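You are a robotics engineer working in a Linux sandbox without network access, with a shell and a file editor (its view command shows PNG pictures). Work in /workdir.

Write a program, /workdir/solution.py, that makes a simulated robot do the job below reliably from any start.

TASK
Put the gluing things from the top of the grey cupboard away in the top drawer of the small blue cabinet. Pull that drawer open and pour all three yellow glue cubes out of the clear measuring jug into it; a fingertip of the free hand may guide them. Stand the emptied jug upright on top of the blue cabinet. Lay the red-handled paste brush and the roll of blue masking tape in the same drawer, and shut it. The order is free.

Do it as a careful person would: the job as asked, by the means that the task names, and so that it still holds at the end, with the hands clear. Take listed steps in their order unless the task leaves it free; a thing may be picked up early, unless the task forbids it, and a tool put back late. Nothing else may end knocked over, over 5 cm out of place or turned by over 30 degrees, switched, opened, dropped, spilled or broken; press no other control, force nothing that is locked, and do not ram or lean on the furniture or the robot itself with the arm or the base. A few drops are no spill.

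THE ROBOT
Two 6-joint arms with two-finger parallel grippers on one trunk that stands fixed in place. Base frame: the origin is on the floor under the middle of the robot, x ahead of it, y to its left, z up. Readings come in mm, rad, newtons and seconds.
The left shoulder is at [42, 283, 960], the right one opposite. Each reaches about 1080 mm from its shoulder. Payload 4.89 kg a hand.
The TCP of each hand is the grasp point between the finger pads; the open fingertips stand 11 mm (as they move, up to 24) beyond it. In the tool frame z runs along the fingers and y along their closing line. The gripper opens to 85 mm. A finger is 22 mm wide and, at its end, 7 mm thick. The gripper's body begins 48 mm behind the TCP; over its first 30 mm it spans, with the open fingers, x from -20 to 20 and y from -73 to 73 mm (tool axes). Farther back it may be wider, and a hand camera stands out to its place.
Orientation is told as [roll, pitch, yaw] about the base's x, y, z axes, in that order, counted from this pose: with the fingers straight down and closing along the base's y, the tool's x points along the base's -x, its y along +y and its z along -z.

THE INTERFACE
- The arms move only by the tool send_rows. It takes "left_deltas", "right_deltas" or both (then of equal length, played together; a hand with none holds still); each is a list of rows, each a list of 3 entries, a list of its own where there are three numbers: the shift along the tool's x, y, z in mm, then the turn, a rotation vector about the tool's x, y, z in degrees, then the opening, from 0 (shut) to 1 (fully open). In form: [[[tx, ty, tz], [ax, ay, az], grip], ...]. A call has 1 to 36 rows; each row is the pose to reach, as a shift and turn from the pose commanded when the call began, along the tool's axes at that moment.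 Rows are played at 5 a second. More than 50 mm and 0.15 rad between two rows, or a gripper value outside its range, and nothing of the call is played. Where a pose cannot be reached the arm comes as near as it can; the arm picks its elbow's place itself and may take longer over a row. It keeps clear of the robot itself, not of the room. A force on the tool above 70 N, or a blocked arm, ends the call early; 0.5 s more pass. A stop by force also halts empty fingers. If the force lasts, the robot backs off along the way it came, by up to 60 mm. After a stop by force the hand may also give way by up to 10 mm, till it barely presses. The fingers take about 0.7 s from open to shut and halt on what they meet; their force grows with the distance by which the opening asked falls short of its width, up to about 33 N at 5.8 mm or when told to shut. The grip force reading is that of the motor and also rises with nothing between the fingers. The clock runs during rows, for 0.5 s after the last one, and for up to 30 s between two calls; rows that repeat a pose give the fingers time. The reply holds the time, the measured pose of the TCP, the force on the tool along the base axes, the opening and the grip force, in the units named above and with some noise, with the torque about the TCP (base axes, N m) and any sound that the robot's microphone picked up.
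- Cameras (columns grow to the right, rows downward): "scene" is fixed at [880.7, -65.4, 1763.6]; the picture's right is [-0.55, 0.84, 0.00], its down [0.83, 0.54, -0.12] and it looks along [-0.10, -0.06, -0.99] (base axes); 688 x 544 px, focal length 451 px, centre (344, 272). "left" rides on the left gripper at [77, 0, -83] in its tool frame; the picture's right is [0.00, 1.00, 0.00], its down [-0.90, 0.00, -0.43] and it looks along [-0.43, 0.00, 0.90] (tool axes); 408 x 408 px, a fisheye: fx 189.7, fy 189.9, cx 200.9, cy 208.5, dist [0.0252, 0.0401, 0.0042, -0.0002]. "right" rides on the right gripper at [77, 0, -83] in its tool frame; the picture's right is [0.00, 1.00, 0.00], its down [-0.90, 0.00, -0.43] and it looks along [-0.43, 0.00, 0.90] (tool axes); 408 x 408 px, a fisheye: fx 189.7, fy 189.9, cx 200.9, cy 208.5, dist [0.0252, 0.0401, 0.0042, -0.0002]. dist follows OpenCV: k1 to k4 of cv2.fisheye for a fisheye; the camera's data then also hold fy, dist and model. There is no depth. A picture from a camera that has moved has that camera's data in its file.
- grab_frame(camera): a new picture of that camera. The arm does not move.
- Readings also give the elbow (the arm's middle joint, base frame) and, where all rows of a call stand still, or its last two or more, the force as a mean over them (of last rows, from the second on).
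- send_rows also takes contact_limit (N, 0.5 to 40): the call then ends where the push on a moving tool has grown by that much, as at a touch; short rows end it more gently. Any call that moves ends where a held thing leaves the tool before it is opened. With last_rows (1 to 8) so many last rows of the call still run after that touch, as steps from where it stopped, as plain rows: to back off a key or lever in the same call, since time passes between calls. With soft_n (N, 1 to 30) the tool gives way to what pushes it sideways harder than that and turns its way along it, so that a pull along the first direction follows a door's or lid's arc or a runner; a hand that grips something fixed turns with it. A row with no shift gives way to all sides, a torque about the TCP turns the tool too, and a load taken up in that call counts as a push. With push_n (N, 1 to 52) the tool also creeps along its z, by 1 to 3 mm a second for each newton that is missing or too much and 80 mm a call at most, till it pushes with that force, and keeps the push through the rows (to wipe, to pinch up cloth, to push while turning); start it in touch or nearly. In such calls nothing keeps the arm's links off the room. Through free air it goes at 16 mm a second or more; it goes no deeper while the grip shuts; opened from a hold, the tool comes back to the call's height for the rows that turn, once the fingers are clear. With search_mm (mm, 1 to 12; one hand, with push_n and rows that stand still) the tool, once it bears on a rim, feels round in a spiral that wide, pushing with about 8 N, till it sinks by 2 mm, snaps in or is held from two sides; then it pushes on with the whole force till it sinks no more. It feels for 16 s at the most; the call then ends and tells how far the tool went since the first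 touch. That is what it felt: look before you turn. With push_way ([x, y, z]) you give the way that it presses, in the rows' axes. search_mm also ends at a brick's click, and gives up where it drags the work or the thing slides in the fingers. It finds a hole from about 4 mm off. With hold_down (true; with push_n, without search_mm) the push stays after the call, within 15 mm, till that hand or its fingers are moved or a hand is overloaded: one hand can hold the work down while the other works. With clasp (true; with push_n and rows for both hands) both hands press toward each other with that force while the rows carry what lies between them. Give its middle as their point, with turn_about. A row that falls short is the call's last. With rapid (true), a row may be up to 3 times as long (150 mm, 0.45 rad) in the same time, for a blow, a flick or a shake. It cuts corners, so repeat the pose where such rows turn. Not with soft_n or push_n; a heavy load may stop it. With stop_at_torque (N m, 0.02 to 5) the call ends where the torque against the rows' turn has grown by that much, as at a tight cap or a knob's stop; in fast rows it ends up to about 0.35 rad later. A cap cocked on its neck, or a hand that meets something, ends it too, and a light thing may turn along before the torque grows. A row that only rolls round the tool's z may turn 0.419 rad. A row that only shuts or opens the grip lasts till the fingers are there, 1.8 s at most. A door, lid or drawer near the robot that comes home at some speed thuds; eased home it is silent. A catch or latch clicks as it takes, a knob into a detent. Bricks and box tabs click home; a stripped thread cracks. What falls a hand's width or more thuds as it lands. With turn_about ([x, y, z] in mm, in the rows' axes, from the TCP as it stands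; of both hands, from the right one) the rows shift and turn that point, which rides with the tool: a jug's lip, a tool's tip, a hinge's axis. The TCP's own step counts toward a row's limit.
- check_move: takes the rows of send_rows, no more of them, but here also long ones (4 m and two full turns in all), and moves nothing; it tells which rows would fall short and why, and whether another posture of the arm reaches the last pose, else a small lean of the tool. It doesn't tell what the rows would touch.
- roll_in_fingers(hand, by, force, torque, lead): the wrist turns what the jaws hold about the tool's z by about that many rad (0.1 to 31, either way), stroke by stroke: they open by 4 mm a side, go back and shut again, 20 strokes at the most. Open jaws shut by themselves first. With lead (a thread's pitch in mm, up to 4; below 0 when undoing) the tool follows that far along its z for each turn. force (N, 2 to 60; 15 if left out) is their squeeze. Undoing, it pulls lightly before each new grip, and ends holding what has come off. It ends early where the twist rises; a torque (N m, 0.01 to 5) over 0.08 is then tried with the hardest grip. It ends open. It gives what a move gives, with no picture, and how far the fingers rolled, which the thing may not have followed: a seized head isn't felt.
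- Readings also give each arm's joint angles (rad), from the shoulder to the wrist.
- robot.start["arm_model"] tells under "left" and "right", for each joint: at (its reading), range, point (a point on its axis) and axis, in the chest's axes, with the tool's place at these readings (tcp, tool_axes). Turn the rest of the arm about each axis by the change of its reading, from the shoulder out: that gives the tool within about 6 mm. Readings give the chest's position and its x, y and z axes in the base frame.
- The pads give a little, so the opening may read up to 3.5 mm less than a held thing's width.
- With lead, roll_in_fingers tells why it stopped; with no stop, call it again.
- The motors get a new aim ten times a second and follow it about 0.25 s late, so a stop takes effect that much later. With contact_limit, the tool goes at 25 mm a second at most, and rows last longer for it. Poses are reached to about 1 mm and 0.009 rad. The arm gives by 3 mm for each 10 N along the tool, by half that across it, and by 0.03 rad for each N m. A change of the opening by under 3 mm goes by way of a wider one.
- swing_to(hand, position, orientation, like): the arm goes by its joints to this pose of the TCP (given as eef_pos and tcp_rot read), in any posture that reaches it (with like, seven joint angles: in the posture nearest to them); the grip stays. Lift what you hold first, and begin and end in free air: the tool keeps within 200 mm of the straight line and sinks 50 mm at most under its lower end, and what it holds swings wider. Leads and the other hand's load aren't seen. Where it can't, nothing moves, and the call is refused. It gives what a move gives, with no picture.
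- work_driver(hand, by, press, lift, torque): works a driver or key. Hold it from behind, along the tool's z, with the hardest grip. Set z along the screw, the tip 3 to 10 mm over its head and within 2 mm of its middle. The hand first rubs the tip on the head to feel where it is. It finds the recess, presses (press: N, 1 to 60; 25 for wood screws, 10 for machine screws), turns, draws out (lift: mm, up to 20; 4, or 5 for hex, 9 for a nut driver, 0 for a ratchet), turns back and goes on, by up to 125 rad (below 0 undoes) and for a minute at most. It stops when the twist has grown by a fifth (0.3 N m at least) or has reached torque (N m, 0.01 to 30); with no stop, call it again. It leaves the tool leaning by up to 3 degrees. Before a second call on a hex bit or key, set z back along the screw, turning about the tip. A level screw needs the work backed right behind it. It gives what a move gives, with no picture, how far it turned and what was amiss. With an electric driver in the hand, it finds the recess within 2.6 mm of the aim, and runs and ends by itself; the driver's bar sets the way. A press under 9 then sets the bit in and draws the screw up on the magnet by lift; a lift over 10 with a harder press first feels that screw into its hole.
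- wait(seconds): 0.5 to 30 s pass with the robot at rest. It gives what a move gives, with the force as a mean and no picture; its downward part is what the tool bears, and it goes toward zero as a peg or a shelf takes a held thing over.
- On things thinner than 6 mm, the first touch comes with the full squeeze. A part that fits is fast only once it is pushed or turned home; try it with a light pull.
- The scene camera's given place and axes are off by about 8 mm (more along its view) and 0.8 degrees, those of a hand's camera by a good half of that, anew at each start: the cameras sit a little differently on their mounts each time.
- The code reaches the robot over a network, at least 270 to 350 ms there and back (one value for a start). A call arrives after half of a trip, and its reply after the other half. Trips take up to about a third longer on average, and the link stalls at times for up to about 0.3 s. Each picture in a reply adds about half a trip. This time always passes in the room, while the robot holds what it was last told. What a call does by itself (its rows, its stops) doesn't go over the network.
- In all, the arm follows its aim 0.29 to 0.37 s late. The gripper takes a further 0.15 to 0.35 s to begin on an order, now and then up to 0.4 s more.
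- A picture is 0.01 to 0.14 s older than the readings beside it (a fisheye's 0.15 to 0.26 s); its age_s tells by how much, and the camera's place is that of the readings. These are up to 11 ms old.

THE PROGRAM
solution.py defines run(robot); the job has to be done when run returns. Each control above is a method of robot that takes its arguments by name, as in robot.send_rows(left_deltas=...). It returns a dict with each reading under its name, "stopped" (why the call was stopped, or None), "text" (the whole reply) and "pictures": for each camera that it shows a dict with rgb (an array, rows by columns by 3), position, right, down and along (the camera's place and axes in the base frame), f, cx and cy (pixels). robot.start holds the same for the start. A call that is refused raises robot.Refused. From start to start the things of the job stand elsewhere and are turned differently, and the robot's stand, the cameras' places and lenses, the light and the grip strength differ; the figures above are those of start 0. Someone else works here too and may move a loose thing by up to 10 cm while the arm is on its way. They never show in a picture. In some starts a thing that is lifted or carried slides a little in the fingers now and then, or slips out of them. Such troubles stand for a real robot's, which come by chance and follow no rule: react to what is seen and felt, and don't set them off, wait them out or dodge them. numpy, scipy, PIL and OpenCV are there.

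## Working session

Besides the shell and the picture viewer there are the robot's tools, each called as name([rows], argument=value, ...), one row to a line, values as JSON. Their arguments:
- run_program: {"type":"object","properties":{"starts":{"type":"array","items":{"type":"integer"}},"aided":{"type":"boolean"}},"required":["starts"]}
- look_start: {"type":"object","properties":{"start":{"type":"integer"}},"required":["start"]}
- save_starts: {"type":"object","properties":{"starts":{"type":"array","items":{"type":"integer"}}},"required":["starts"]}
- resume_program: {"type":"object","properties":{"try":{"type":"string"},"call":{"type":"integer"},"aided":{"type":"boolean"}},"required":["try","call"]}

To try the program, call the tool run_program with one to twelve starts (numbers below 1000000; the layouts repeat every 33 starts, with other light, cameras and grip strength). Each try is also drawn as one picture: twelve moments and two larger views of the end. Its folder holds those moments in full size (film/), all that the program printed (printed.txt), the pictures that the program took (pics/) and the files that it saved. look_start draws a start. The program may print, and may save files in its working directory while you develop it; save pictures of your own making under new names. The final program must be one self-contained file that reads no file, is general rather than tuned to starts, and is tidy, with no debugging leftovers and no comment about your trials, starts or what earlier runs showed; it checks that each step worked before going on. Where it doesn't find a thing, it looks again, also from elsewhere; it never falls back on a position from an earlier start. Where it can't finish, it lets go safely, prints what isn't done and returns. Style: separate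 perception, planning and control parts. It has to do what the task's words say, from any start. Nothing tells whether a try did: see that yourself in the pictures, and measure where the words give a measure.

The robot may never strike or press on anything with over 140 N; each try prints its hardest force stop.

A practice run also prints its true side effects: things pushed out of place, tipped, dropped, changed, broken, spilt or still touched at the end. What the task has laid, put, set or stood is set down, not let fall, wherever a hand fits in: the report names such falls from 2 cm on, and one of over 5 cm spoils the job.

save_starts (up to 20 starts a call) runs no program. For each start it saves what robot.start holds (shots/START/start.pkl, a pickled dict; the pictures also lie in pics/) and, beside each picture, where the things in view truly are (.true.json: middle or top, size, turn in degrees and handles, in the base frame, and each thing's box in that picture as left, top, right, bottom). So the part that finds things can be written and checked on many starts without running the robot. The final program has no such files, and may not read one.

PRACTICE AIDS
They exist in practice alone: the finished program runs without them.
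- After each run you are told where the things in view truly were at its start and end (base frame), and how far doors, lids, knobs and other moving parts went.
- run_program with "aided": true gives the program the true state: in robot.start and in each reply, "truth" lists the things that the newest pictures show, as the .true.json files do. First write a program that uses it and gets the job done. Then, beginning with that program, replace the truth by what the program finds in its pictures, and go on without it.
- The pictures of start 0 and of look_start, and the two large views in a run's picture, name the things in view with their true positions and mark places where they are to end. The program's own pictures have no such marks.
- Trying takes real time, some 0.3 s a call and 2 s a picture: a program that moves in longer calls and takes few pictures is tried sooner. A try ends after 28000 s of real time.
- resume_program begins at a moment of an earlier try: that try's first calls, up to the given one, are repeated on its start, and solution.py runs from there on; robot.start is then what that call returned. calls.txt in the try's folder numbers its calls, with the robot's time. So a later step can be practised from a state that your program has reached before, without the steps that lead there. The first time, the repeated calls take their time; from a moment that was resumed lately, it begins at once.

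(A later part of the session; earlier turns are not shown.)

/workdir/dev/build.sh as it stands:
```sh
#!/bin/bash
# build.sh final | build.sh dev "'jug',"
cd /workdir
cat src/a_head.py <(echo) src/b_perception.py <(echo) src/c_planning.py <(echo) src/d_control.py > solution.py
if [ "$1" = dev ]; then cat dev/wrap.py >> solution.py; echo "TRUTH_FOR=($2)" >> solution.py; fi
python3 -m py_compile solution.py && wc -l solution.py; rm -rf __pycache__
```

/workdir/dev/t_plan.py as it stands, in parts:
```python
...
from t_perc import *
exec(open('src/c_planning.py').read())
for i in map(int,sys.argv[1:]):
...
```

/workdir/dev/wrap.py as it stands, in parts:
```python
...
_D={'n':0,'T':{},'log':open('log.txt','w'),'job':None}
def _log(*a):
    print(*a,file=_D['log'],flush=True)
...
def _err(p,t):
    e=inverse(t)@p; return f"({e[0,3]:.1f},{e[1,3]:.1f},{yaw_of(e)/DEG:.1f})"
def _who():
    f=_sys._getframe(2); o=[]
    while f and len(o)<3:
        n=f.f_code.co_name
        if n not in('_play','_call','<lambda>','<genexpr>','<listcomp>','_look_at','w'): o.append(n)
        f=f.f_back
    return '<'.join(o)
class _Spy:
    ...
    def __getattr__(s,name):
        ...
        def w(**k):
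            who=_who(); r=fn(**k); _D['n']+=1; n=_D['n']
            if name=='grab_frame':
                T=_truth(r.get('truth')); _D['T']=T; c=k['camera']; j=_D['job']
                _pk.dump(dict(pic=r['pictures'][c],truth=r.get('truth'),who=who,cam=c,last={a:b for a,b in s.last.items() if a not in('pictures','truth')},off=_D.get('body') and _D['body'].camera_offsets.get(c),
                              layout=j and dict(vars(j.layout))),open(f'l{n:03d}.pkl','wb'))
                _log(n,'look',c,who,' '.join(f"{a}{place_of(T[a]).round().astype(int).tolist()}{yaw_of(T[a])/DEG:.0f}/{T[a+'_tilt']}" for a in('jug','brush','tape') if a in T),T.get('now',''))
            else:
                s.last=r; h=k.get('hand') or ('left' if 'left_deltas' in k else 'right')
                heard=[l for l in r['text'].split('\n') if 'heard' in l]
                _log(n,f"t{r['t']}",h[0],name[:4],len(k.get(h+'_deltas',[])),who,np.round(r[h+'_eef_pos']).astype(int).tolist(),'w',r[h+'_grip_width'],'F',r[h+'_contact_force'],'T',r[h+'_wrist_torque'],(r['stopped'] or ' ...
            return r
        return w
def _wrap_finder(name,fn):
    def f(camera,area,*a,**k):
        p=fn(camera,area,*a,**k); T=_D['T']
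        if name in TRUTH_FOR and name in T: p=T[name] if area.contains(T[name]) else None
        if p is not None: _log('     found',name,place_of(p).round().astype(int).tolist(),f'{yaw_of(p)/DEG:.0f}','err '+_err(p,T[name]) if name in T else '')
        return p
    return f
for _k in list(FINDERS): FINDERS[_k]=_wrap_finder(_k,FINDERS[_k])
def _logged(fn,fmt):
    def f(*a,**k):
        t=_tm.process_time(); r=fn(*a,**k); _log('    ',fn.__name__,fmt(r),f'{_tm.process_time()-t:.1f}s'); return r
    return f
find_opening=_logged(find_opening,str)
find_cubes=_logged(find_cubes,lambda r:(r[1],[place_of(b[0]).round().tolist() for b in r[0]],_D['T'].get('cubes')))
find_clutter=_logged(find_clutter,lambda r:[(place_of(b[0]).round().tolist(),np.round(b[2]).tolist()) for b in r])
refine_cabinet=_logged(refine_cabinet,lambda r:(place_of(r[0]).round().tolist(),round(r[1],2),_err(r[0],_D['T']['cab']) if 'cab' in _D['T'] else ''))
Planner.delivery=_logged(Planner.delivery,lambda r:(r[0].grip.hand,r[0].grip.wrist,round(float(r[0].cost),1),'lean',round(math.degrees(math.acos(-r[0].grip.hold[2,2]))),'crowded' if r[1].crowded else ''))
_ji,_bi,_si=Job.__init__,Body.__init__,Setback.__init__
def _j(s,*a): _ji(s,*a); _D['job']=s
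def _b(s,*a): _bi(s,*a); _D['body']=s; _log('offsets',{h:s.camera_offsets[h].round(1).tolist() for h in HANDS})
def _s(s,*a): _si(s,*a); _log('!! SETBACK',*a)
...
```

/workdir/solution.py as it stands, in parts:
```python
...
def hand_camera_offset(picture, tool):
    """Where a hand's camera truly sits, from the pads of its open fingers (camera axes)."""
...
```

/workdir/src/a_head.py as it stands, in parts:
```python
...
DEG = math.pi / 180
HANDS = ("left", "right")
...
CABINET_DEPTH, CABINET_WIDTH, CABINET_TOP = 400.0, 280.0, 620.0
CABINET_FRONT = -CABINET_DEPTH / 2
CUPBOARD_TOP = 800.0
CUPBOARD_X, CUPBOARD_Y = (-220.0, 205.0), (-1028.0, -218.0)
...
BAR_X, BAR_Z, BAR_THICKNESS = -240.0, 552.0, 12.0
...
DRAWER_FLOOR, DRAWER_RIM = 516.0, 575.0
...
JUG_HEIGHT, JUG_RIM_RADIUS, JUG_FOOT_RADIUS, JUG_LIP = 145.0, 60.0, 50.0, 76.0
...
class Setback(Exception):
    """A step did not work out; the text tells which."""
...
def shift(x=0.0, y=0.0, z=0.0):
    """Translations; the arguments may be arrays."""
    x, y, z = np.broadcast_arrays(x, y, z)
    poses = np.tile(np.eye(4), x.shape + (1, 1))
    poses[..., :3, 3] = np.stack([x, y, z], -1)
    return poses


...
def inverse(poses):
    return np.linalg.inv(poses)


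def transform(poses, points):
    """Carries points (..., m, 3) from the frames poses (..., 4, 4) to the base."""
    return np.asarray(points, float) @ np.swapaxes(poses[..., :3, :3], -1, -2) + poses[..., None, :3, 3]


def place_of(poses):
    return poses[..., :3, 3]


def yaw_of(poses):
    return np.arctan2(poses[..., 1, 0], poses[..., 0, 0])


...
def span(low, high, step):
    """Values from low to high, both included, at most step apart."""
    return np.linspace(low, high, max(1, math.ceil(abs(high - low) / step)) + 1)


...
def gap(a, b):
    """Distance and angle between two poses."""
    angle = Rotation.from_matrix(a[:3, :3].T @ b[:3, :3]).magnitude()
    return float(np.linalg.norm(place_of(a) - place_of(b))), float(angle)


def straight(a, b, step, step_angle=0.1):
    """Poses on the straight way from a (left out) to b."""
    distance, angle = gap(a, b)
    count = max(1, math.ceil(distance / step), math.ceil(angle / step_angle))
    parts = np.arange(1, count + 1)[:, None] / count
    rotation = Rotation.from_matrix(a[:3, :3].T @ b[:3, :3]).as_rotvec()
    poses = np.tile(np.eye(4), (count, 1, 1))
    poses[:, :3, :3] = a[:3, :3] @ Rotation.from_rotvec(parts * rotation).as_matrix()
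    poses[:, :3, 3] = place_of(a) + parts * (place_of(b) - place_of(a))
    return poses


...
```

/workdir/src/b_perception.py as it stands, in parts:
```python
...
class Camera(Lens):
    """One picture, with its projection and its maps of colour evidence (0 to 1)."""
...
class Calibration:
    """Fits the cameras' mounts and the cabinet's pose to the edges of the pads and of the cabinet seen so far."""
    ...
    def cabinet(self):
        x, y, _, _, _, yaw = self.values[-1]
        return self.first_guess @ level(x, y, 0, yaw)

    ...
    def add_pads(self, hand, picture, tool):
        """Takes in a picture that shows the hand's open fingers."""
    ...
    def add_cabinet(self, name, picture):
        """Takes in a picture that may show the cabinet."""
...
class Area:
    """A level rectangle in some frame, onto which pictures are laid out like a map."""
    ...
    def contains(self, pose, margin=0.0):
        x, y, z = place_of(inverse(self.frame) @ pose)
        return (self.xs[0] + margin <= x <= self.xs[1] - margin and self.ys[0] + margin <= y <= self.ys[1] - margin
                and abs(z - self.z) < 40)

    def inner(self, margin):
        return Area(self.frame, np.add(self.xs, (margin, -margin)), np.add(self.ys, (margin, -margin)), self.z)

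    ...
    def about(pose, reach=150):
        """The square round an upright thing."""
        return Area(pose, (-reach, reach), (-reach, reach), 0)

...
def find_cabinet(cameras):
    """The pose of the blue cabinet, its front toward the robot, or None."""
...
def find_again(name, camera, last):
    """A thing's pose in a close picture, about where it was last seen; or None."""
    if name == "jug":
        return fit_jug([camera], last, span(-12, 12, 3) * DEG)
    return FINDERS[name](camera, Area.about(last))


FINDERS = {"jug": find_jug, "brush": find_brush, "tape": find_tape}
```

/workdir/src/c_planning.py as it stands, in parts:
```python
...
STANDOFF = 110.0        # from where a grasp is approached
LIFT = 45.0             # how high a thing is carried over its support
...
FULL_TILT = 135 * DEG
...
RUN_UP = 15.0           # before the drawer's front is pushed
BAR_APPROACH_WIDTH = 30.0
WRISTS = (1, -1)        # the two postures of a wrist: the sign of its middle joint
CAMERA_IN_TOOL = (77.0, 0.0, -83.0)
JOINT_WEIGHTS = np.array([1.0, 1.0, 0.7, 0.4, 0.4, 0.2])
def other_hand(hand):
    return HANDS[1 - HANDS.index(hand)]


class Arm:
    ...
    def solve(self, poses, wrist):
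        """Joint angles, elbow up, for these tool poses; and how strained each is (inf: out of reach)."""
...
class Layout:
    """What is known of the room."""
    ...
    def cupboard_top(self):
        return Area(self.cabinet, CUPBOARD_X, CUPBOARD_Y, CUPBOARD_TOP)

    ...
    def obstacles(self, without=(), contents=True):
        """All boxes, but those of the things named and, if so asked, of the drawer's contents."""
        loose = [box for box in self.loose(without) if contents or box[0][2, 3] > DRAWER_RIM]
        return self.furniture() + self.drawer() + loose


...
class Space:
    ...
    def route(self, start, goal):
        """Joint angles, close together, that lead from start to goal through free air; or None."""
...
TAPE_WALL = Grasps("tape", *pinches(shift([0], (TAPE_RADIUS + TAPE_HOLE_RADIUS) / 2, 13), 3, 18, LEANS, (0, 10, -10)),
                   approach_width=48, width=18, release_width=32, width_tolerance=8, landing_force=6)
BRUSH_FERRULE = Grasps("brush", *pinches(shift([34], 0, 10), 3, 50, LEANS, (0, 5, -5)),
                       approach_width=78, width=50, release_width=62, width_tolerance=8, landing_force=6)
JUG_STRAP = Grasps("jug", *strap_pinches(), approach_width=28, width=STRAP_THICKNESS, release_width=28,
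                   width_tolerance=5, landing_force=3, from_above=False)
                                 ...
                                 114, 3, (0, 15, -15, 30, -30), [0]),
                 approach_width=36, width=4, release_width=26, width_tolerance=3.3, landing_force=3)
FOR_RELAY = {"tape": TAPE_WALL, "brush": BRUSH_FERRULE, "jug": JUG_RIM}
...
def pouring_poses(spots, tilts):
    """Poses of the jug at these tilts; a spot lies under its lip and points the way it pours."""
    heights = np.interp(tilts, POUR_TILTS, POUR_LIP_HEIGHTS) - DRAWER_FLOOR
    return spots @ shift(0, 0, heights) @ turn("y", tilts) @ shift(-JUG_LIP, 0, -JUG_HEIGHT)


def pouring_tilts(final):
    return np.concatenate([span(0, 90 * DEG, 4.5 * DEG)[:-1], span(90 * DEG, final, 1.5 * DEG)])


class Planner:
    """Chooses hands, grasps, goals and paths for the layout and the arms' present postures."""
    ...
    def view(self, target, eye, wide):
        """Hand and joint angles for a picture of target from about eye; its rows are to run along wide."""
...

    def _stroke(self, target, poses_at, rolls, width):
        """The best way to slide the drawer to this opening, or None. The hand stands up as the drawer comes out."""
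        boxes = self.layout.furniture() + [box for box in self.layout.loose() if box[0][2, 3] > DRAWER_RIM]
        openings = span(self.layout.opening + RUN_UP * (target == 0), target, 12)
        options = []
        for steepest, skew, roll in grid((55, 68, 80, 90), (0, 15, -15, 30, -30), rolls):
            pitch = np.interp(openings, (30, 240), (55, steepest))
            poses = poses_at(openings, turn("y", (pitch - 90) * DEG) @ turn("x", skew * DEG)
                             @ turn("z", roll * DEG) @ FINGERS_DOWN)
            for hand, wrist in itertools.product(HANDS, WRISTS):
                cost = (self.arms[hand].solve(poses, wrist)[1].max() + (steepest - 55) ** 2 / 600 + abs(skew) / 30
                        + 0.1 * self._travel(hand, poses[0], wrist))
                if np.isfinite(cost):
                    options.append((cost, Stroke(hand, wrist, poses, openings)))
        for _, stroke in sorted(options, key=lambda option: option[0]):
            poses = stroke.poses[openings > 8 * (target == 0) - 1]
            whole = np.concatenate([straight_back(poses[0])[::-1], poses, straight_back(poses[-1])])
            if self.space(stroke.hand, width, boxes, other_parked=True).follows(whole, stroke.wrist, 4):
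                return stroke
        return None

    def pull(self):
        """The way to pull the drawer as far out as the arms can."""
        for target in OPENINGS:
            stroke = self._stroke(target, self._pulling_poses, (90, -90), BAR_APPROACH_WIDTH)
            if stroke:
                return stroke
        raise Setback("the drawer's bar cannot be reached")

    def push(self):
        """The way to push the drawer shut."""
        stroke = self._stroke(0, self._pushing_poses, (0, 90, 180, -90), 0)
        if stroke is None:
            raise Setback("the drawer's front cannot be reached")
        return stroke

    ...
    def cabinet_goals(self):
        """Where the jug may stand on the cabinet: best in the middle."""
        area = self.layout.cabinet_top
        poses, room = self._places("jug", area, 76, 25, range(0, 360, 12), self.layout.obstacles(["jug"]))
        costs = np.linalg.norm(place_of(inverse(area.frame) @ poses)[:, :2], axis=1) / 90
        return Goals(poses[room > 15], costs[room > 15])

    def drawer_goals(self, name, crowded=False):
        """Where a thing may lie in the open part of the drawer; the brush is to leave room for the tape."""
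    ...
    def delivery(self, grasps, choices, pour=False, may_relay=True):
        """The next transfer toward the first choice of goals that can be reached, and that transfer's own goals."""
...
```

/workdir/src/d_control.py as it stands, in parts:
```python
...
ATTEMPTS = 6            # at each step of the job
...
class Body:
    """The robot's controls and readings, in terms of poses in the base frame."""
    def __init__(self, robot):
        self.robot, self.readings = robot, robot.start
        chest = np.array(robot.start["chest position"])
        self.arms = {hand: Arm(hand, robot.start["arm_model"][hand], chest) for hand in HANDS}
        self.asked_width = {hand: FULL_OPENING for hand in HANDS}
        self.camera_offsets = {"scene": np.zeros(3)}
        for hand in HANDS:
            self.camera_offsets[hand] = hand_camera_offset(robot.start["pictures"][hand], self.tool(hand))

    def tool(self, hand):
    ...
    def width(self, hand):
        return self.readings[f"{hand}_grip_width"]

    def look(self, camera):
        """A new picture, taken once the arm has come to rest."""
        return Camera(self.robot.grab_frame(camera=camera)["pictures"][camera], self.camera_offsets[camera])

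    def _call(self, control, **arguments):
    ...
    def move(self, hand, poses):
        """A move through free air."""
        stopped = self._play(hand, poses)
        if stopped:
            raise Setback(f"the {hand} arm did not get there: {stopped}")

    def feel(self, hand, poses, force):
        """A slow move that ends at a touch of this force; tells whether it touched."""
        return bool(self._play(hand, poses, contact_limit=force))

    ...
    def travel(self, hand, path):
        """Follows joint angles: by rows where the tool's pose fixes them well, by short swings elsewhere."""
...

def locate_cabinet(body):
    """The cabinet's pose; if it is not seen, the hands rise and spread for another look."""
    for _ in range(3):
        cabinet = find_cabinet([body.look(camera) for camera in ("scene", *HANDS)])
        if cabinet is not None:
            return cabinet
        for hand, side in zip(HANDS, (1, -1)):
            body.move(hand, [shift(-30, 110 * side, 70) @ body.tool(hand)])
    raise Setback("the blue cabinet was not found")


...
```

```bash
cd /workdir; python3 - <<'E'
p='src/c_planning.py'; s=open(p).read()
s=s.replace("approach_width=36, width=4, release_width=26, width_tolerance=3.3","approach_width=36, width=5, release_width=26, width_tolerance=3.5")
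s=s.replace('''    def _stroke(self, target, poses_at, rolls, width):
        """The best way to slide the drawer to this opening, or None. The hand stands up as the drawer comes out."""''','''    def _stroke(self, first, last, poses_at, rolls, width):
        """The best way from one opening to another, or None. The hand stands up as the drawer comes out."""''')
s=s.replace("openings = span(self.layout.opening + RUN_UP * (target == 0), target, 12)\n        options = []","openings, options = span(first, last, 12), []")
s=s.replace("stroke.poses[openings > 8 * (target == 0) - 1]","stroke.poses[openings > 7]")
s=s.replace("self._stroke(target, self._pulling_poses","self._stroke(self.layout.opening, target, self._pulling_poses")
s=s.replace("self._stroke(0, self._pushing_poses","self._stroke(self.layout.opening + RUN_UP, 0, self._pushing_poses")
open(p,'w').write(s)

p='src/d_control.py'; s=open(p).read()
s=s.replace('''BAR_APPROACH_WIDTH = 30.0
OPENINGS = (300, 280, 260, 240)
''','''OPEN_ENOUGH = OPENINGS[-1] - 15
''')
s=s.replace('''        self.camera_offsets = {"scene": np.zeros(3)}
        for hand in HANDS:
            self.camera_offsets[hand] = hand_camera_offset(robot.start["pictures"][hand], self.tool(hand))
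''','')
s=s.replace('''    def look(self, camera):
        """A new picture, taken once the arm has come to rest."""
        return Camera(self.robot.grab_frame(camera=camera)["pictures"][camera], self.camera_offsets[camera])
''','''    def picture(self, camera):
        return self.robot.grab_frame(camera=camera)["pictures"][camera]
''')
a=s.index('def locate_cabinet')
s=s[:a]+'''def calibrate(body):
    """Finds the cabinet and the cameras' mounts; if it is not seen, the hands rise and spread for another look."""
    for _ in range(3):
        calibration, pictures = Calibration(), {name: body.picture(name) for name in Calibration.CAMERAS}
        for hand in HANDS:
            calibration.add_pads(hand, pictures[hand], body.tool(hand))
        calibration.first_guess = find_cabinet([calibration.camera(*named) for named in pictures.items()])
        if calibration.first_guess is not None:
            for named in pictures.items():
                calibration.add_cabinet(*named)
            return calibration
        for hand, side in zip(HANDS, (1, -1)):
            body.move(hand, [shift(-30, 110 * side, 70) @ body.tool(hand)])
    raise Setback("the blue cabinet was not found")


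class Job:
    """The steps of the job. Each may be called again after a setback, and checks its own outcome."""

    def __init__(self, body):
        self.body = body
        self.calibration = calibrate(body)
        self.layout = Layout(self.calibration.cabinet)
        self.layout.clutter = [(self.layout.cabinet, (CUPBOARD_X[0], CUPBOARD_Y[0], CUPBOARD_TOP),
                                (CUPBOARD_X[1], CUPBOARD_Y[1], CUPBOARD_TOP + JUG_HEIGHT))]
        self.planner = Planner(body.arms, self.layout, body.joints)
        self.held = None            # the grip in which a thing is held
        self.trail = []             # the tool's poses since that thing was lifted
        self.way_out = None         # the hand that is close to something, and its way back to free air
        self.cubes_in_jug, self.cubes_in_drawer, self.pours = True, 0, 0

    # Moving about

    def _travel(self, hand, goal):
        if np.abs(self.body.joints(hand) - goal).max() > 0.03:
            space = self.planner.space(hand, self.body.asked_width[hand], self.layout.obstacles())
            path = space.route(self.body.joints(hand), goal)
            if path is None:
                raise Setback(f"no free way for the {hand} arm was found")
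            self.body.travel(hand, path)

    def park(self, hand):
        self._travel(hand, self.body.arms[hand].parked)

    def go(self, hand, joints):
        """Brings one arm to a posture, with the other one out of its way."""
        self.park(other_hand(hand))
        self._travel(hand, joints)

    def _come_before(self, hand, wrist, tool, width):
        """Brings the hand, at this opening, to where it can run in straight to this pose."""
        self.go(hand, self.body.arms[hand].solve(tool @ shift(0, 0, -STANDOFF), wrist)[0])
        if self.body.asked_width[hand] != width:
            self.body.grip(hand, width)

    def _run_in(self, hand, poses, aim):
        """Feels its way through poses, close to things."""
        self.way_out = hand, straight_back
        if self.body.feel(hand, poses, 4) and gap(self.body.tool(hand), poses[-1])[0] > 6:
            raise Setback(f"the hand touched something on its way to the {aim}")

    def _leave(self):
        if self.way_out:
            (hand, poses), self.way_out = self.way_out, None
            self.body.move(hand, poses(self.body.tool(hand)))

    # Looking

    def _look_at(self, target, eye, wide_axis):
        """A hand camera's picture of one place from another, both in the cabinet's frame."""
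        target, eye = transform(self.layout.cabinet, [target, eye])
        hand, joints = self.planner.view(target, eye, transform(self.layout.cabinet, [wide_axis])[0]
                                         - place_of(self.layout.cabinet))
        self.go(hand, joints)
        picture = self.body.picture(hand)
        self.calibration.add_cabinet(hand, picture)
        self.layout.cabinet = self.calibration.cabinet
        return self.calibration.camera(hand, picture)

    def _note(self, camera, area, names):
        """Updates the layout with the things that a picture shows on an area; gives the names of those seen."""
        found = {name: FINDERS[name](camera, area) for name in names}
        found = {name: pose for name, pose in found.items() if pose is not None}
        self.layout.things.update(found)
        return set(found)

    def survey_cupboard(self, along=0.5, also=()):
        y = CUPBOARD_Y[1] + along * (CUPBOARD_Y[0] - CUPBOARD_Y[1])
        camera = self._look_at((0, y, CUPBOARD_TOP), (-90, y, CUPBOARD_TOP + 420), (0, 1, 0))
        seen = self._note(camera, self.layout.cupboard_top, {"brush", "tape", *also})
        self.layout.clutter = find_clutter(camera, self.layout.cupboard_top.inner(15), self.layout.things)
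        return seen

    def survey_drawer(self, height=380):
        front = CABINET_FRONT - self.layout.opening
        camera = self._look_at((front + 170, 0, DRAWER_FLOOR), (front + 60, 0, DRAWER_FLOOR + height), (1, 0, 0))
        self.layout.opening = find_opening(camera, self.layout.cabinet)
        self.layout.cubes, cubes = find_cubes(camera, self.layout.drawer_floor)
        self.cubes_in_drawer = max(cubes, self.cubes_in_drawer)
        return self._note(camera, self.layout.drawer_floor, ("brush", "tape"))

    def survey_cabinet(self, x=-140):
        camera = self._look_at((0, 0, CABINET_TOP), (x, 30, CABINET_TOP + 420), (1, 0, 0))
        seen = self._note(camera, self.layout.cabinet_top, FINDERS)
        if "jug" in seen:
            self.cubes_in_jug = find_cubes(camera, Area.about(self.layout.things["jug"], 55))[1] > 0
        return seen

    def _survey_front(self):
        camera = self._look_at((-120, 0, CABINET_TOP), (-170, 0, CABINET_TOP + 330), (1, 0, 0))
        self.layout.opening = find_opening(camera, self.layout.cabinet)

    def locate(self, name):
        """Looks for a thing where it was last seen, then on every surface and from several places."""
        surveys = [(self.layout.cupboard_top, lambda: self.survey_cupboard(also=[name])),
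                   (self.layout.drawer_floor, self.survey_drawer), (self.layout.cabinet_top, self.survey_cabinet)]
        surveys.sort(key=lambda survey: not self.lies_on(name, survey[0]))
        looks = [survey for _, survey in surveys] + [
            lambda: self.survey_cupboard(0.2, [name]), lambda: self.survey_cupboard(0.75, [name]),
            lambda: self.survey_drawer(250), lambda: self.survey_cabinet(-20)]
        if not any(name in look() for look in looks):
            raise Setback(f"the {name} was not found")

    def _inspect_jug(self):
        """Looks at the jug from nearby, from one side after another, till it is clear where its handle points."""
        guess, cameras = self.layout.things["jug"], []
        middle = place_of(inverse(self.layout.cabinet) @ guess) + (0, 0, JUG_HEIGHT / 2)
        for azimuth in np.array([180, 235, 125]) * DEG:
            cos, sin = math.cos(azimuth), math.sin(azimuth)
            cameras.append(self._look_at(middle, middle + (220 * cos, 220 * sin, 170), (-sin, cos, 0)))
            pose = fit_jug(cameras[-2:], guess, np.arange(0, 360, 4) * DEG)
            if pose is not None:
                self.layout.things["jug"] = pose
                return
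        raise Setback("the jug's handle was not made out")

    def lies_on(self, name, area):
        return name in self.layout.things and area.contains(self.layout.things[name])

    # The drawer

    def _note_opening(self, stroke):
        """Works out the drawer's opening from where the hand stopped."""
        offsets = place_of(stroke.poses - self.body.tool(stroke.hand)) @ self.layout.cabinet[:3, 0]
        nearest = np.argmin(np.abs(offsets))
        self.layout.opening = max(0.0, stroke.openings[nearest] + offsets[nearest])

    def open_drawer(self):
        if self.layout.opening < OPEN_ENOUGH:
            self._survey_front()
        if self.layout.opening < OPEN_ENOUGH:
            stroke = self.planner.pull()
            self._come_before(stroke.hand, stroke.wrist, stroke.poses[0], BAR_APPROACH_WIDTH)
            self._run_in(stroke.hand, stroke.poses[:1], "drawer's bar")
            if abs(self.body.grip(stroke.hand, 0) - BAR_THICKNESS) > 4:
                raise Setback("the drawer's bar was missed")
            self.body.grip(stroke.hand, BAR_THICKNESS + 4)
            self.body.feel(stroke.hand, stroke.poses[1:], 25)
            self._note_opening(stroke)
            self._leave()
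        self.survey_drawer()
        if self.layout.opening < OPEN_ENOUGH:
            raise Setback("the drawer did not come open")

    def shut_drawer(self):
        stroke = self.planner.push()
        self._come_before(stroke.hand, stroke.wrist, stroke.poses[0], 0)
        self._run_in(stroke.hand, stroke.poses[:1], "drawer's front")
        if not self.body.feel(stroke.hand, stroke.poses[:-1], 15):
            beyond = shift(*10 * self.layout.cabinet[:3, 0]) @ stroke.poses[-1]
            self.body.feel(stroke.hand, straight(self.body.tool(stroke.hand), beyond, 2), 8)
        self._note_opening(stroke)
        felt = self.layout.opening
        self._leave()
        self._survey_front()
        self.layout.opening = max(felt, self.layout.opening)
        if self.layout.opening > 6:
            raise Setback("the drawer is not shut")

    # Things

    def _holds(self):
        grasps = self.held.grasps
        return abs(self.body.width(self.held.hand) - grasps.width) <= grasps.width_tolerance

    def _check_hold(self):
        if not self._holds():
            raise Setback(f"the {self.held.grasps.name} is not rightly in the fingers")

    def _track(self, grip, thing):
        """The thing's pose from a new picture close to it."""
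        name = grip.grasps.name
        pose = find_again(name, self.calibration.camera(grip.hand, self.body.picture(grip.hand)), thing)
        if pose is not None and name == "tape":
            pose = shift(*place_of(pose - thing)) @ thing
        if pose is None or gap(pose, thing)[0] > 14 or gap(pose, thing)[1] > 10 * DEG:
            raise Setback(f"the {name} is no longer where it was")
        return pose

    def _take(self, transfer):
        """Comes to a thing, keeping it in sight, grips it and lifts it."""
        grip, body = transfer.grip, self.body
        hand, grasps, tool = grip.hand, grip.grasps, transfer.thing @ grip.hold
        self._come_before(hand, grip.wrist, tool, grasps.approach_width)
        for distance in (60, 28, 0):
            thing = self._track(grip, transfer.thing)
            if distance:
                tool = thing @ grip.hold
            aligned = tool @ shift(0, 0, place_of(inverse(tool) @ body.tool(hand))[2])
            self._run_in(hand, [aligned, *straight(aligned, tool @ shift(0, 0, -distance), 5)], grasps.name)
        body.grip(hand, 0)
        self.held, self.trail, self.way_out = grip, [], (hand, grasps.leaving)
        self._check_hold()
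        self._carry(straight(tool, shift(0, 0, LIFT) @ tool, 12))

    def _carry(self, poses):
        self.trail.extend(poses)
        self.body.move(self.held.hand, poses)
        self._check_hold()

    def _lower(self, depth):
        """Lowers what is held till it meets a support; gives how far it went."""
        hand = self.held.hand
        start = self.body.tool(hand)
        if not self.body.feel(hand, straight(start, shift(0, 0, -depth) @ start, 3), self.held.grasps.landing_force):
            raise Setback(f"the {self.held.grasps.name} met no support")
        return start[2, 3] - self.body.tool(hand)[2, 3]

    def _let_go(self):
        grip, self.held = self.held, None
        self.body.grip(grip.hand, grip.grasps.release_width)
        self._leave()

    def _set_down(self, goals):
        grip, name = self.held, self.held.grasps.name
        placement = self.planner.placement(grip, self.body.tool(grip.hand), goals)
        if placement is None:
            raise Setback(f"no way to set the {name} down was found")
        _, goal, path = placement
        self._carry(path)
        height = goals.hover - self._lower(goals.hover + 14)
        self._check_hold()
        if height > 45:
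            raise Setback(f"the {name} caught on something on its way down")
        self.layout.things[name] = goal
        self._let_go()

    def _pour(self):
        """Tips the jug over the drawer and rights it again; from the second time on, it is shaken too."""
        grip, body = self.held, self.body
        pouring = self.planner.pouring(grip, body.tool(grip.hand))
        if pouring is None:
            raise Setback("no way to pour was found")
        _, spot, path = pouring
        self._carry(path)
        upright, tilts = len(self.trail), pouring_tilts(FULL_TILT)
        poses = pouring_poses(spot, tilts) @ grip.hold
        self._carry(poses[tilts < 80 * DEG])
        self.trail.extend(poses[tilts >= 80 * DEG])
        body.feel(grip.hand, poses[tilts >= 80 * DEG], 10)
        self._check_hold()
        reached = nearest_pose(poses, body.tool(grip.hand))
        shaking = [poses[max(reached - 5, 0)], poses[reached]] * 4 if self.pours else []
        body.move(grip.hand, [poses[reached]] * 5 + shaking + list(poses[reached::-3]) + [poses[0]])
        self._check_hold()
        self.trail, self.pours = self.trail[:upright], self.pours + 1

    def _deliver(self, grasps, choices, pour=False):
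        """Brings a thing to one of the goals, by way of another place on the cupboard if need be."""
        for may_relay in (True, True, False):
            if grasps is JUG_STRAP:
                self._inspect_jug()
            transfer, goals = self.planner.delivery(grasps, choices, pour, may_relay)
            last_leg = any(goals is choice for choice in choices)
            try:
                self._take(transfer)
                if pour and last_leg:
                    self._pour()
                self._set_down(goals)
            except Setback:
                self.planner.failed_grips.append(transfer.grip)
                raise
            self.locate(grasps.name)
            if last_leg:
                return

    def empty_jug(self):
        self.locate("jug")
        if self.cubes_in_jug or not self.lies_on("jug", self.layout.cabinet_top):
            self._deliver(JUG_STRAP, [self.planner.cabinet_goals()], pour=self.cubes_in_jug)
        if self.cubes_in_jug or not self.lies_on("jug", self.layout.cabinet_top):
            raise Setback("the jug does not stand empty on the cabinet")
        self.survey_drawer()

    def lay_in_drawer(self, grasps):
        name = grasps.name
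        self.locate(name)
        if not self.lies_on(name, self.layout.drawer_floor):
            self._deliver(grasps, [self.planner.drawer_goals(name, crowded) for crowded in (False, True)])
        if not self.lies_on(name, self.layout.drawer_floor):
            raise Setback(f"the {name} is not in the drawer")

    def recover(self):
        """Puts what is held back where it was taken, lets go, and draws the hand back into free air."""
        if self.held and self.trail and self._holds():
            trail, self.trail = self.trail, []
            self.body.move(self.held.hand, trail[nearest_pose(trail, self.body.tool(self.held.hand))::-1])
        if self.held and self._holds():
            self._lower(LIFT + 14)
        if self.held:
            self._let_go()
        elif self.way_out and self.body.width(self.way_out[0]) > self.body.asked_width[self.way_out[0]] + 2:
            self.body.grip(self.way_out[0], BAR_APPROACH_WIDTH)
        self._leave()


def attempt(job, step):
    """Tries a step until it works out; tells whether it did."""
    for _ in range(ATTEMPTS):
        try:
            job.recover()
            step()
            return True
        except Setback as setback:
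            print(f"Setback: {setback}.")
    return False


def run(robot):
    try:
        job = Job(Body(robot))
    except Setback as setback:
        print(f"Nothing is done: {setback}.")
        return
    steps = {"opening the drawer": job.open_drawer,
             "pouring the cubes and standing the jug on the cabinet": job.empty_jug,
             "laying the brush in the drawer": lambda: job.lay_in_drawer(BRUSH_FERRULE),
             "laying the tape in the drawer": lambda: job.lay_in_drawer(TAPE_WALL),
             "shutting the drawer": job.shut_drawer,
             "drawing the arms back": lambda: [job.park(hand) for hand in HANDS]}
    undone = [text for text, step in steps.items() if not attempt(job, step)]
    print("Not done: " + "; ".join(undone) + "." if undone else "The job is done.")
'''
open(p,'w').write(s)
p='src/a_head.py'; s=open(p).read()
s=s.replace('''def straight(a, b''','''def nearest_pose(poses, pose):
    """The index of the pose that is most like the one given."""
    return int(np.argmin([distance + 200 * angle for distance, angle in (gap(other, pose) for other in poses)]))


def straight(a, b''')
open(p,'w').write(s)

p='dev/wrap.py'; s=open(p).read()
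s=s.replace("off=_D.get('body') and _D['body'].camera_offsets.get(c),","")
s=s.replace("open(f'l{n:03d}.pkl','wb'))","open(f'l{n:03d}.pkl','wb'))")
s=s.replace("layout=j and dict(vars(j.layout)))","layout=j and dict(vars(j.layout)),held=j and j.held and (j.held.grasps.name,j.held.hold),**({'mount':j.calibration.values[Calibration.CAMERAS.index(c)]} if j else {}))")
s=s.replace("'_look_at','w')","'_look_at','w','picture','<dictcomp>')")
a=s.index('def _wrap_finder'); b=s.index('def _logged')
s=s[:a]+'''def _found(name,p,tag):
    T=_D['T']
    if p is not None: _log('     '+tag,name,place_of(p).round().astype(int).tolist(),f'{yaw_of(p)/DEG:.0f}','err '+_err(p,T[name]) if name in T else '')
    elif tag!='found': _log('     '+tag,name,'NONE')
    return p
for _k in list(FINDERS): FINDERS[_k]=(lambda k,fn:lambda *a:_found(k,fn(*a),'found'))(_k,FINDERS[_k])
fit_jug=(lambda fn:lambda *a:_found('jug',fn(*a),'fit'))(fit_jug)
'''+s[b:]
a=s.index('refine_cabinet=_logged'); b=s.index('Planner.delivery=')
s=s[:a]+'''def _ac(s,*a,fn=Calibration.add_cabinet):
    fn(s,*a); _log('     cab',place_of(s.cabinet).round().tolist()[:2],_err(s.cabinet,_D['T']['cab']) if 'cab' in _D['T'] else '')
Calibration.add_cabinet=_ac
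def _ch(s,fn=Job._check_hold):
    if IN_HAND and _sys._getframe(1).f_code.co_name in('_carry','_set_down','_pour'):
        s.body.picture(s.held.hand); n=s.held.grasps.name
        if n in _D['T']:
            nom=s.body.tool(s.held.hand)@inverse(s.held.hold); T=_D['T'][n]
            _log('     inhand',n,'shift',place_of(inverse(nom)@T).round(1).tolist(),'yaw',round(yaw_of(inverse(nom)@T)/DEG),'tilt',_D['T'][n+'_tilt'])
    fn(s)
Job._check_hold=_ch
'''+s[b:]
s=s.replace("def _b(s,*a): _bi(s,*a); _D['body']=s; _log('offsets',{h:s.camera_offsets[h].round(1).tolist() for h in HANDS})","def _b(s,*a): _bi(s,*a); _D['body']=s")
open(p,'w').write(s)
s=open('dev/build.sh').read().replace('echo "TRUTH_FOR=($2)"','echo "IN_HAND=${2:-0}"'); open('dev/build.sh','w').write(s)
E
dev/build.sh dev 1; sed -n 1,35p dev/t_plan.py
```

```text
1907 solution.py
import sys,glob,pickle,json,time; sys.path.insert(0,'dev')
from t_perc import *
exec(open('src/c_planning.py').read())
for i in map(int,sys.argv[1:]):
    d=pickle.load(open(f'shots/{i%100}/start.pkl','rb')); T=truth(i%100); t0=time.time(); rng=np.random.default_rng(i)
    arms={h:Arm(h,d['arm_model'][h],np.array(d['chest position'])) for h in HANDS}
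    L=Layout(T['cab'],things={k:T[k] for k in('jug','tape','brush')}); P=Planner(arms,L,lambda h:arms[h].parked)
    if i>=100:
        for k in L.things:
            for _ in range(100):
                a=rng.uniform(0,7); p=shift(100*math.cos(a),100*math.sin(a))@L.things[k]@turn('z',rng.uniform(-.5,.5))
                st=[b for b in L.obstacles([k]) if b[0][2,3]+b[2][2]>801]
                if L.cupboard_top.contains(p,70) and box_clearance(moved_balls(p[None],SHAPES[k].spheres),st)[0]>10: L.things[k]=p; break
    s=P.stroke((300,280,260,240)); L.opening=s.opening
    o=f"{i} drw {s.hand[0]}{s.wrist:+d} {s.opening} {time.time()-t0:.0f}s"
    for G in (JUG_STRAP,BRUSH_FERRULE,TAPE_WALL):
        name=G.name; t0=time.time(); o+=f" | {name}"
        for leg in range(3):
            ch=[P.cabinet_goals()] if name=='jug' else [P.drawer_goals(name,c) for c in (False,True)]
            try: t,goals=P.delivery(G,ch,name=='jug',leg<2)
            except Setback as x: o+=' NONE'; break
            final=any(goals is c for c in ch); g=t.grip; start=shift(0,0,LIFT)@t.thing@g.hold
            o+=f" {g.hand[0]}{g.wrist:+d} c{t.cost:.1f} l{math.degrees(math.acos(-g.hold[2,2])):.0f}"
            if final and name=='jug':
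                _,spot,path=P.pouring(g,start); start=path[-1]; f=L.drawer_floor; e=inverse(L.cabinet)@spot; o+=f" pour({e[0,3]:.0f},{e[1,3]:.0f},{yaw_of(e)/DEG:.0f})"
            _,goal,path=P.placement(g,start,goals); L.things[name]=goal; e=inverse(L.cabinet)@goal
            o+=f" ({e[0,3]:.0f},{e[1,3]:.0f},{yaw_of(e)/DEG:.0f})"+(' CROWDED' if goals.crowded else '')
            if final and name=='jug':
                for k in range(3):
                    c=(inverse(L.cabinet)@spot@shift(rng.uniform(60,140),(k-1)*36))[:2,3]
                    L.cubes.append((L.cabinet@shift(np.clip(c[0],f.xs[0]+18,f.xs[1]),np.clip(c[1],-82,82),DRAWER_FLOOR),(-19,-19,0),(19,19,32)))
            if final: break
            o+=' >'
        o+=f" {time.time()-t0:.0f}s"
    print(o,flush=True)
```

```bash
cd /workdir && ls && ls dev src runs && wc -l src/*.py && cat dev/build.sh && cat dev/wrap.py
```

```text
dev
pics
runs
shots
solution.py
src
start0
dev:
base0.py
build.sh
cache.py
cam.py
kin.py
lib.py
m.png
m1.png
m2.png
mont.py
o1.txt
o2.txt
st.py
t_ba.py
t_ba2.py
t_ba3.py
t_ba4.py
t_ba5.py
t_br.py
t_cal.py
t_dbg.py
t_j.py
t_j2.py
t_j3.py
t_j4.py
t_j5.py
t_pad.py
t_perc.py
t_plan.py
tab.py
wrap.py

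runs:
003_start0
004_start0
005_start0
006_start0
007_start9
008_start0
009_start0
010_start1
010_start15
010_start2
010_start3
010_start4
010_start9

src:
a_head.py
b_perception.py
c_planning.py
d_control.py
  155 src/a_head.py
  533 src/b_perception.py
  696 src/c_planning.py
  440 src/d_control.py
 1824 total
#!/bin/bash
# build.sh final | build.sh dev "'jug',"
cd /workdir
cat src/a_head.py <(echo) src/b_perception.py <(echo) src/c_planning.py <(echo) src/d_control.py > solution.py
if [ "$1" = dev ]; then cat dev/wrap.py >> solution.py; echo "IN_HAND=${2:-0}" >> solution.py; fi
python3 -m py_compile solution.py && wc -l solution.py; rm -rf __pycache__


# ---- development wrapper ----
import pickle as _pk, sys as _sys, time as _tm, traceback as _tb
_D={'n':0,'T':{},'log':open('log.txt','w'),'job':None}
def _log(*a):
    print(*a,file=_D['log'],flush=True)
def _truth(tr):
    o={'cubes':[]}
    for t in tr or []:
        n=t['name']
        if n=='drawer cabinet top': o['cab']=level(*t['top'][:2],0,(t['yaw']+90)*DEG)
        if n=='top drawer': o['now']=t['now']
        if n=='jelly glue cube': o['cubes'].append(t['centre'])
        for k,m in (('tape','masking tape'),('brush','paste brush'),('jug','measuring jug')):
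            if n==m:
                o[k]=level(*t['centre'][:2],t['foot_top_z'][0],t.get('yaw',0)*DEG); o[k+'_tilt']=t.get('tilt')
                if k=='jug': o[k]=o[k]@turn('z',math.pi)@shift(15.5,0,0)
    return o
def _err(p,t):
    e=inverse(t)@p; return f"({e[0,3]:.1f},{e[1,3]:.1f},{yaw_of(e)/DEG:.1f})"
def _who():
    f=_sys._getframe(2); o=[]
    while f and len(o)<3:
        n=f.f_code.co_name
        if n not in('_play','_call','<lambda>','<genexpr>','<listcomp>','_look_at','w','picture','<dictcomp>'): o.append(n)
        f=f.f_back
    return '<'.join(o)
class _Spy:
    def __init__(s,r): s.r=r; s.start=r.start; s.Refused=r.Refused; s.last=r.start
    def __getattr__(s,name):
        fn=getattr(s.r,name)
        def w(**k):
            who=_who(); r=fn(**k); _D['n']+=1; n=_D['n']
            if name=='grab_frame':
                T=_truth(r.get('truth')); _D['T']=T; c=k['camera']; j=_D['job']
                _pk.dump(dict(pic=r['pictures'][c],truth=r.get('truth'),who=who,cam=c,last={a:b for a,b in s.last.items() if a not in('pictures','truth')},
                              layout=j and dict(vars(j.layout)),held=j and j.held and (j.held.grasps.name,j.held.hold),**({'mount':j.calibration.values[Calibration.CAMERAS.index(c)]} if j else {})),open(f'l{n:03d}.pkl','wb'))
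                _log(n,'look',c,who,' '.join(f"{a}{place_of(T[a]).round().astype(int).tolist()}{yaw_of(T[a])/DEG:.0f}/{T[a+'_tilt']}" for a in('jug','brush','tape') if a in T),T.get('now',''))
            else:
                s.last=r; h=k.get('hand') or ('left' if 'left_deltas' in k else 'right')
                heard=[l for l in r['text'].split('\n') if 'heard' in l]
                _log(n,f"t{r['t']}",h[0],name[:4],len(k.get(h+'_deltas',[])),who,np.round(r[h+'_eef_pos']).astype(int).tolist(),'w',r[h+'_grip_width'],'F',r[h+'_contact_force'],'T',r[h+'_wrist_torque'],(r['stopped'] or '')[:110],*heard)
            return r
        return w
def _found(name,p,tag):
    T=_D['T']
    if p is not None: _log('     '+tag,name,place_of(p).round().astype(int).tolist(),f'{yaw_of(p)/DEG:.0f}','err '+_err(p,T[name]) if name in T else '')
    elif tag!='found': _log('     '+tag,name,'NONE')
    return p
for _k in list(FINDERS): FINDERS[_k]=(lambda k,fn:lambda *a:_found(k,fn(*a),'found'))(_k,FINDERS[_k])
fit_jug=(lambda fn:lambda *a:_found('jug',fn(*a),'fit'))(fit_jug)
def _logged(fn,fmt):
    def f(*a,**k):
        t=_tm.process_time(); r=fn(*a,**k); _log('    ',fn.__name__,fmt(r),f'{_tm.process_time()-t:.1f}s'); return r
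    return f
find_opening=_logged(find_opening,str)
find_cubes=_logged(find_cubes,lambda r:(r[1],[place_of(b[0]).round().tolist() for b in r[0]],_D['T'].get('cubes')))
find_clutter=_logged(find_clutter,lambda r:[(place_of(b[0]).round().tolist(),np.round(b[2]).tolist()) for b in r])
def _ac(s,*a,fn=Calibration.add_cabinet):
    fn(s,*a); _log('     cab',place_of(s.cabinet).round().tolist()[:2],_err(s.cabinet,_D['T']['cab']) if 'cab' in _D['T'] else '')
Calibration.add_cabinet=_ac
def _ch(s,fn=Job._check_hold):
    if IN_HAND and _sys._getframe(1).f_code.co_name in('_carry','_set_down','_pour'):
        s.body.picture(s.held.hand); n=s.held.grasps.name
        if n in _D['T']:
            nom=s.body.tool(s.held.hand)@inverse(s.held.hold); T=_D['T'][n]
            _log('     inhand',n,'shift',place_of(inverse(nom)@T).round(1).tolist(),'yaw',round(yaw_of(inverse(nom)@T)/DEG),'tilt',_D['T'][n+'_tilt'])
    fn(s)
Job._check_hold=_ch
Planner.delivery=_logged(Planner.delivery,lambda r:(r[0].grip.hand,r[0].grip.wrist,round(float(r[0].cost),1),'lean',round(math.degrees(math.acos(-r[0].grip.hold[2,2]))),'crowded' if r[1].crowded else ''))
_ji,_bi,_si=Job.__init__,Body.__init__,Setback.__init__
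def _j(s,*a): _ji(s,*a); _D['job']=s
def _b(s,*a): _bi(s,*a); _D['body']=s
def _s(s,*a): _si(s,*a); _log('!! SETBACK',*a)
Job.__init__,Body.__init__,Setback.__init__=_j,_b,_s
_run=run
def run(robot):
    _run(_Spy(robot))
```

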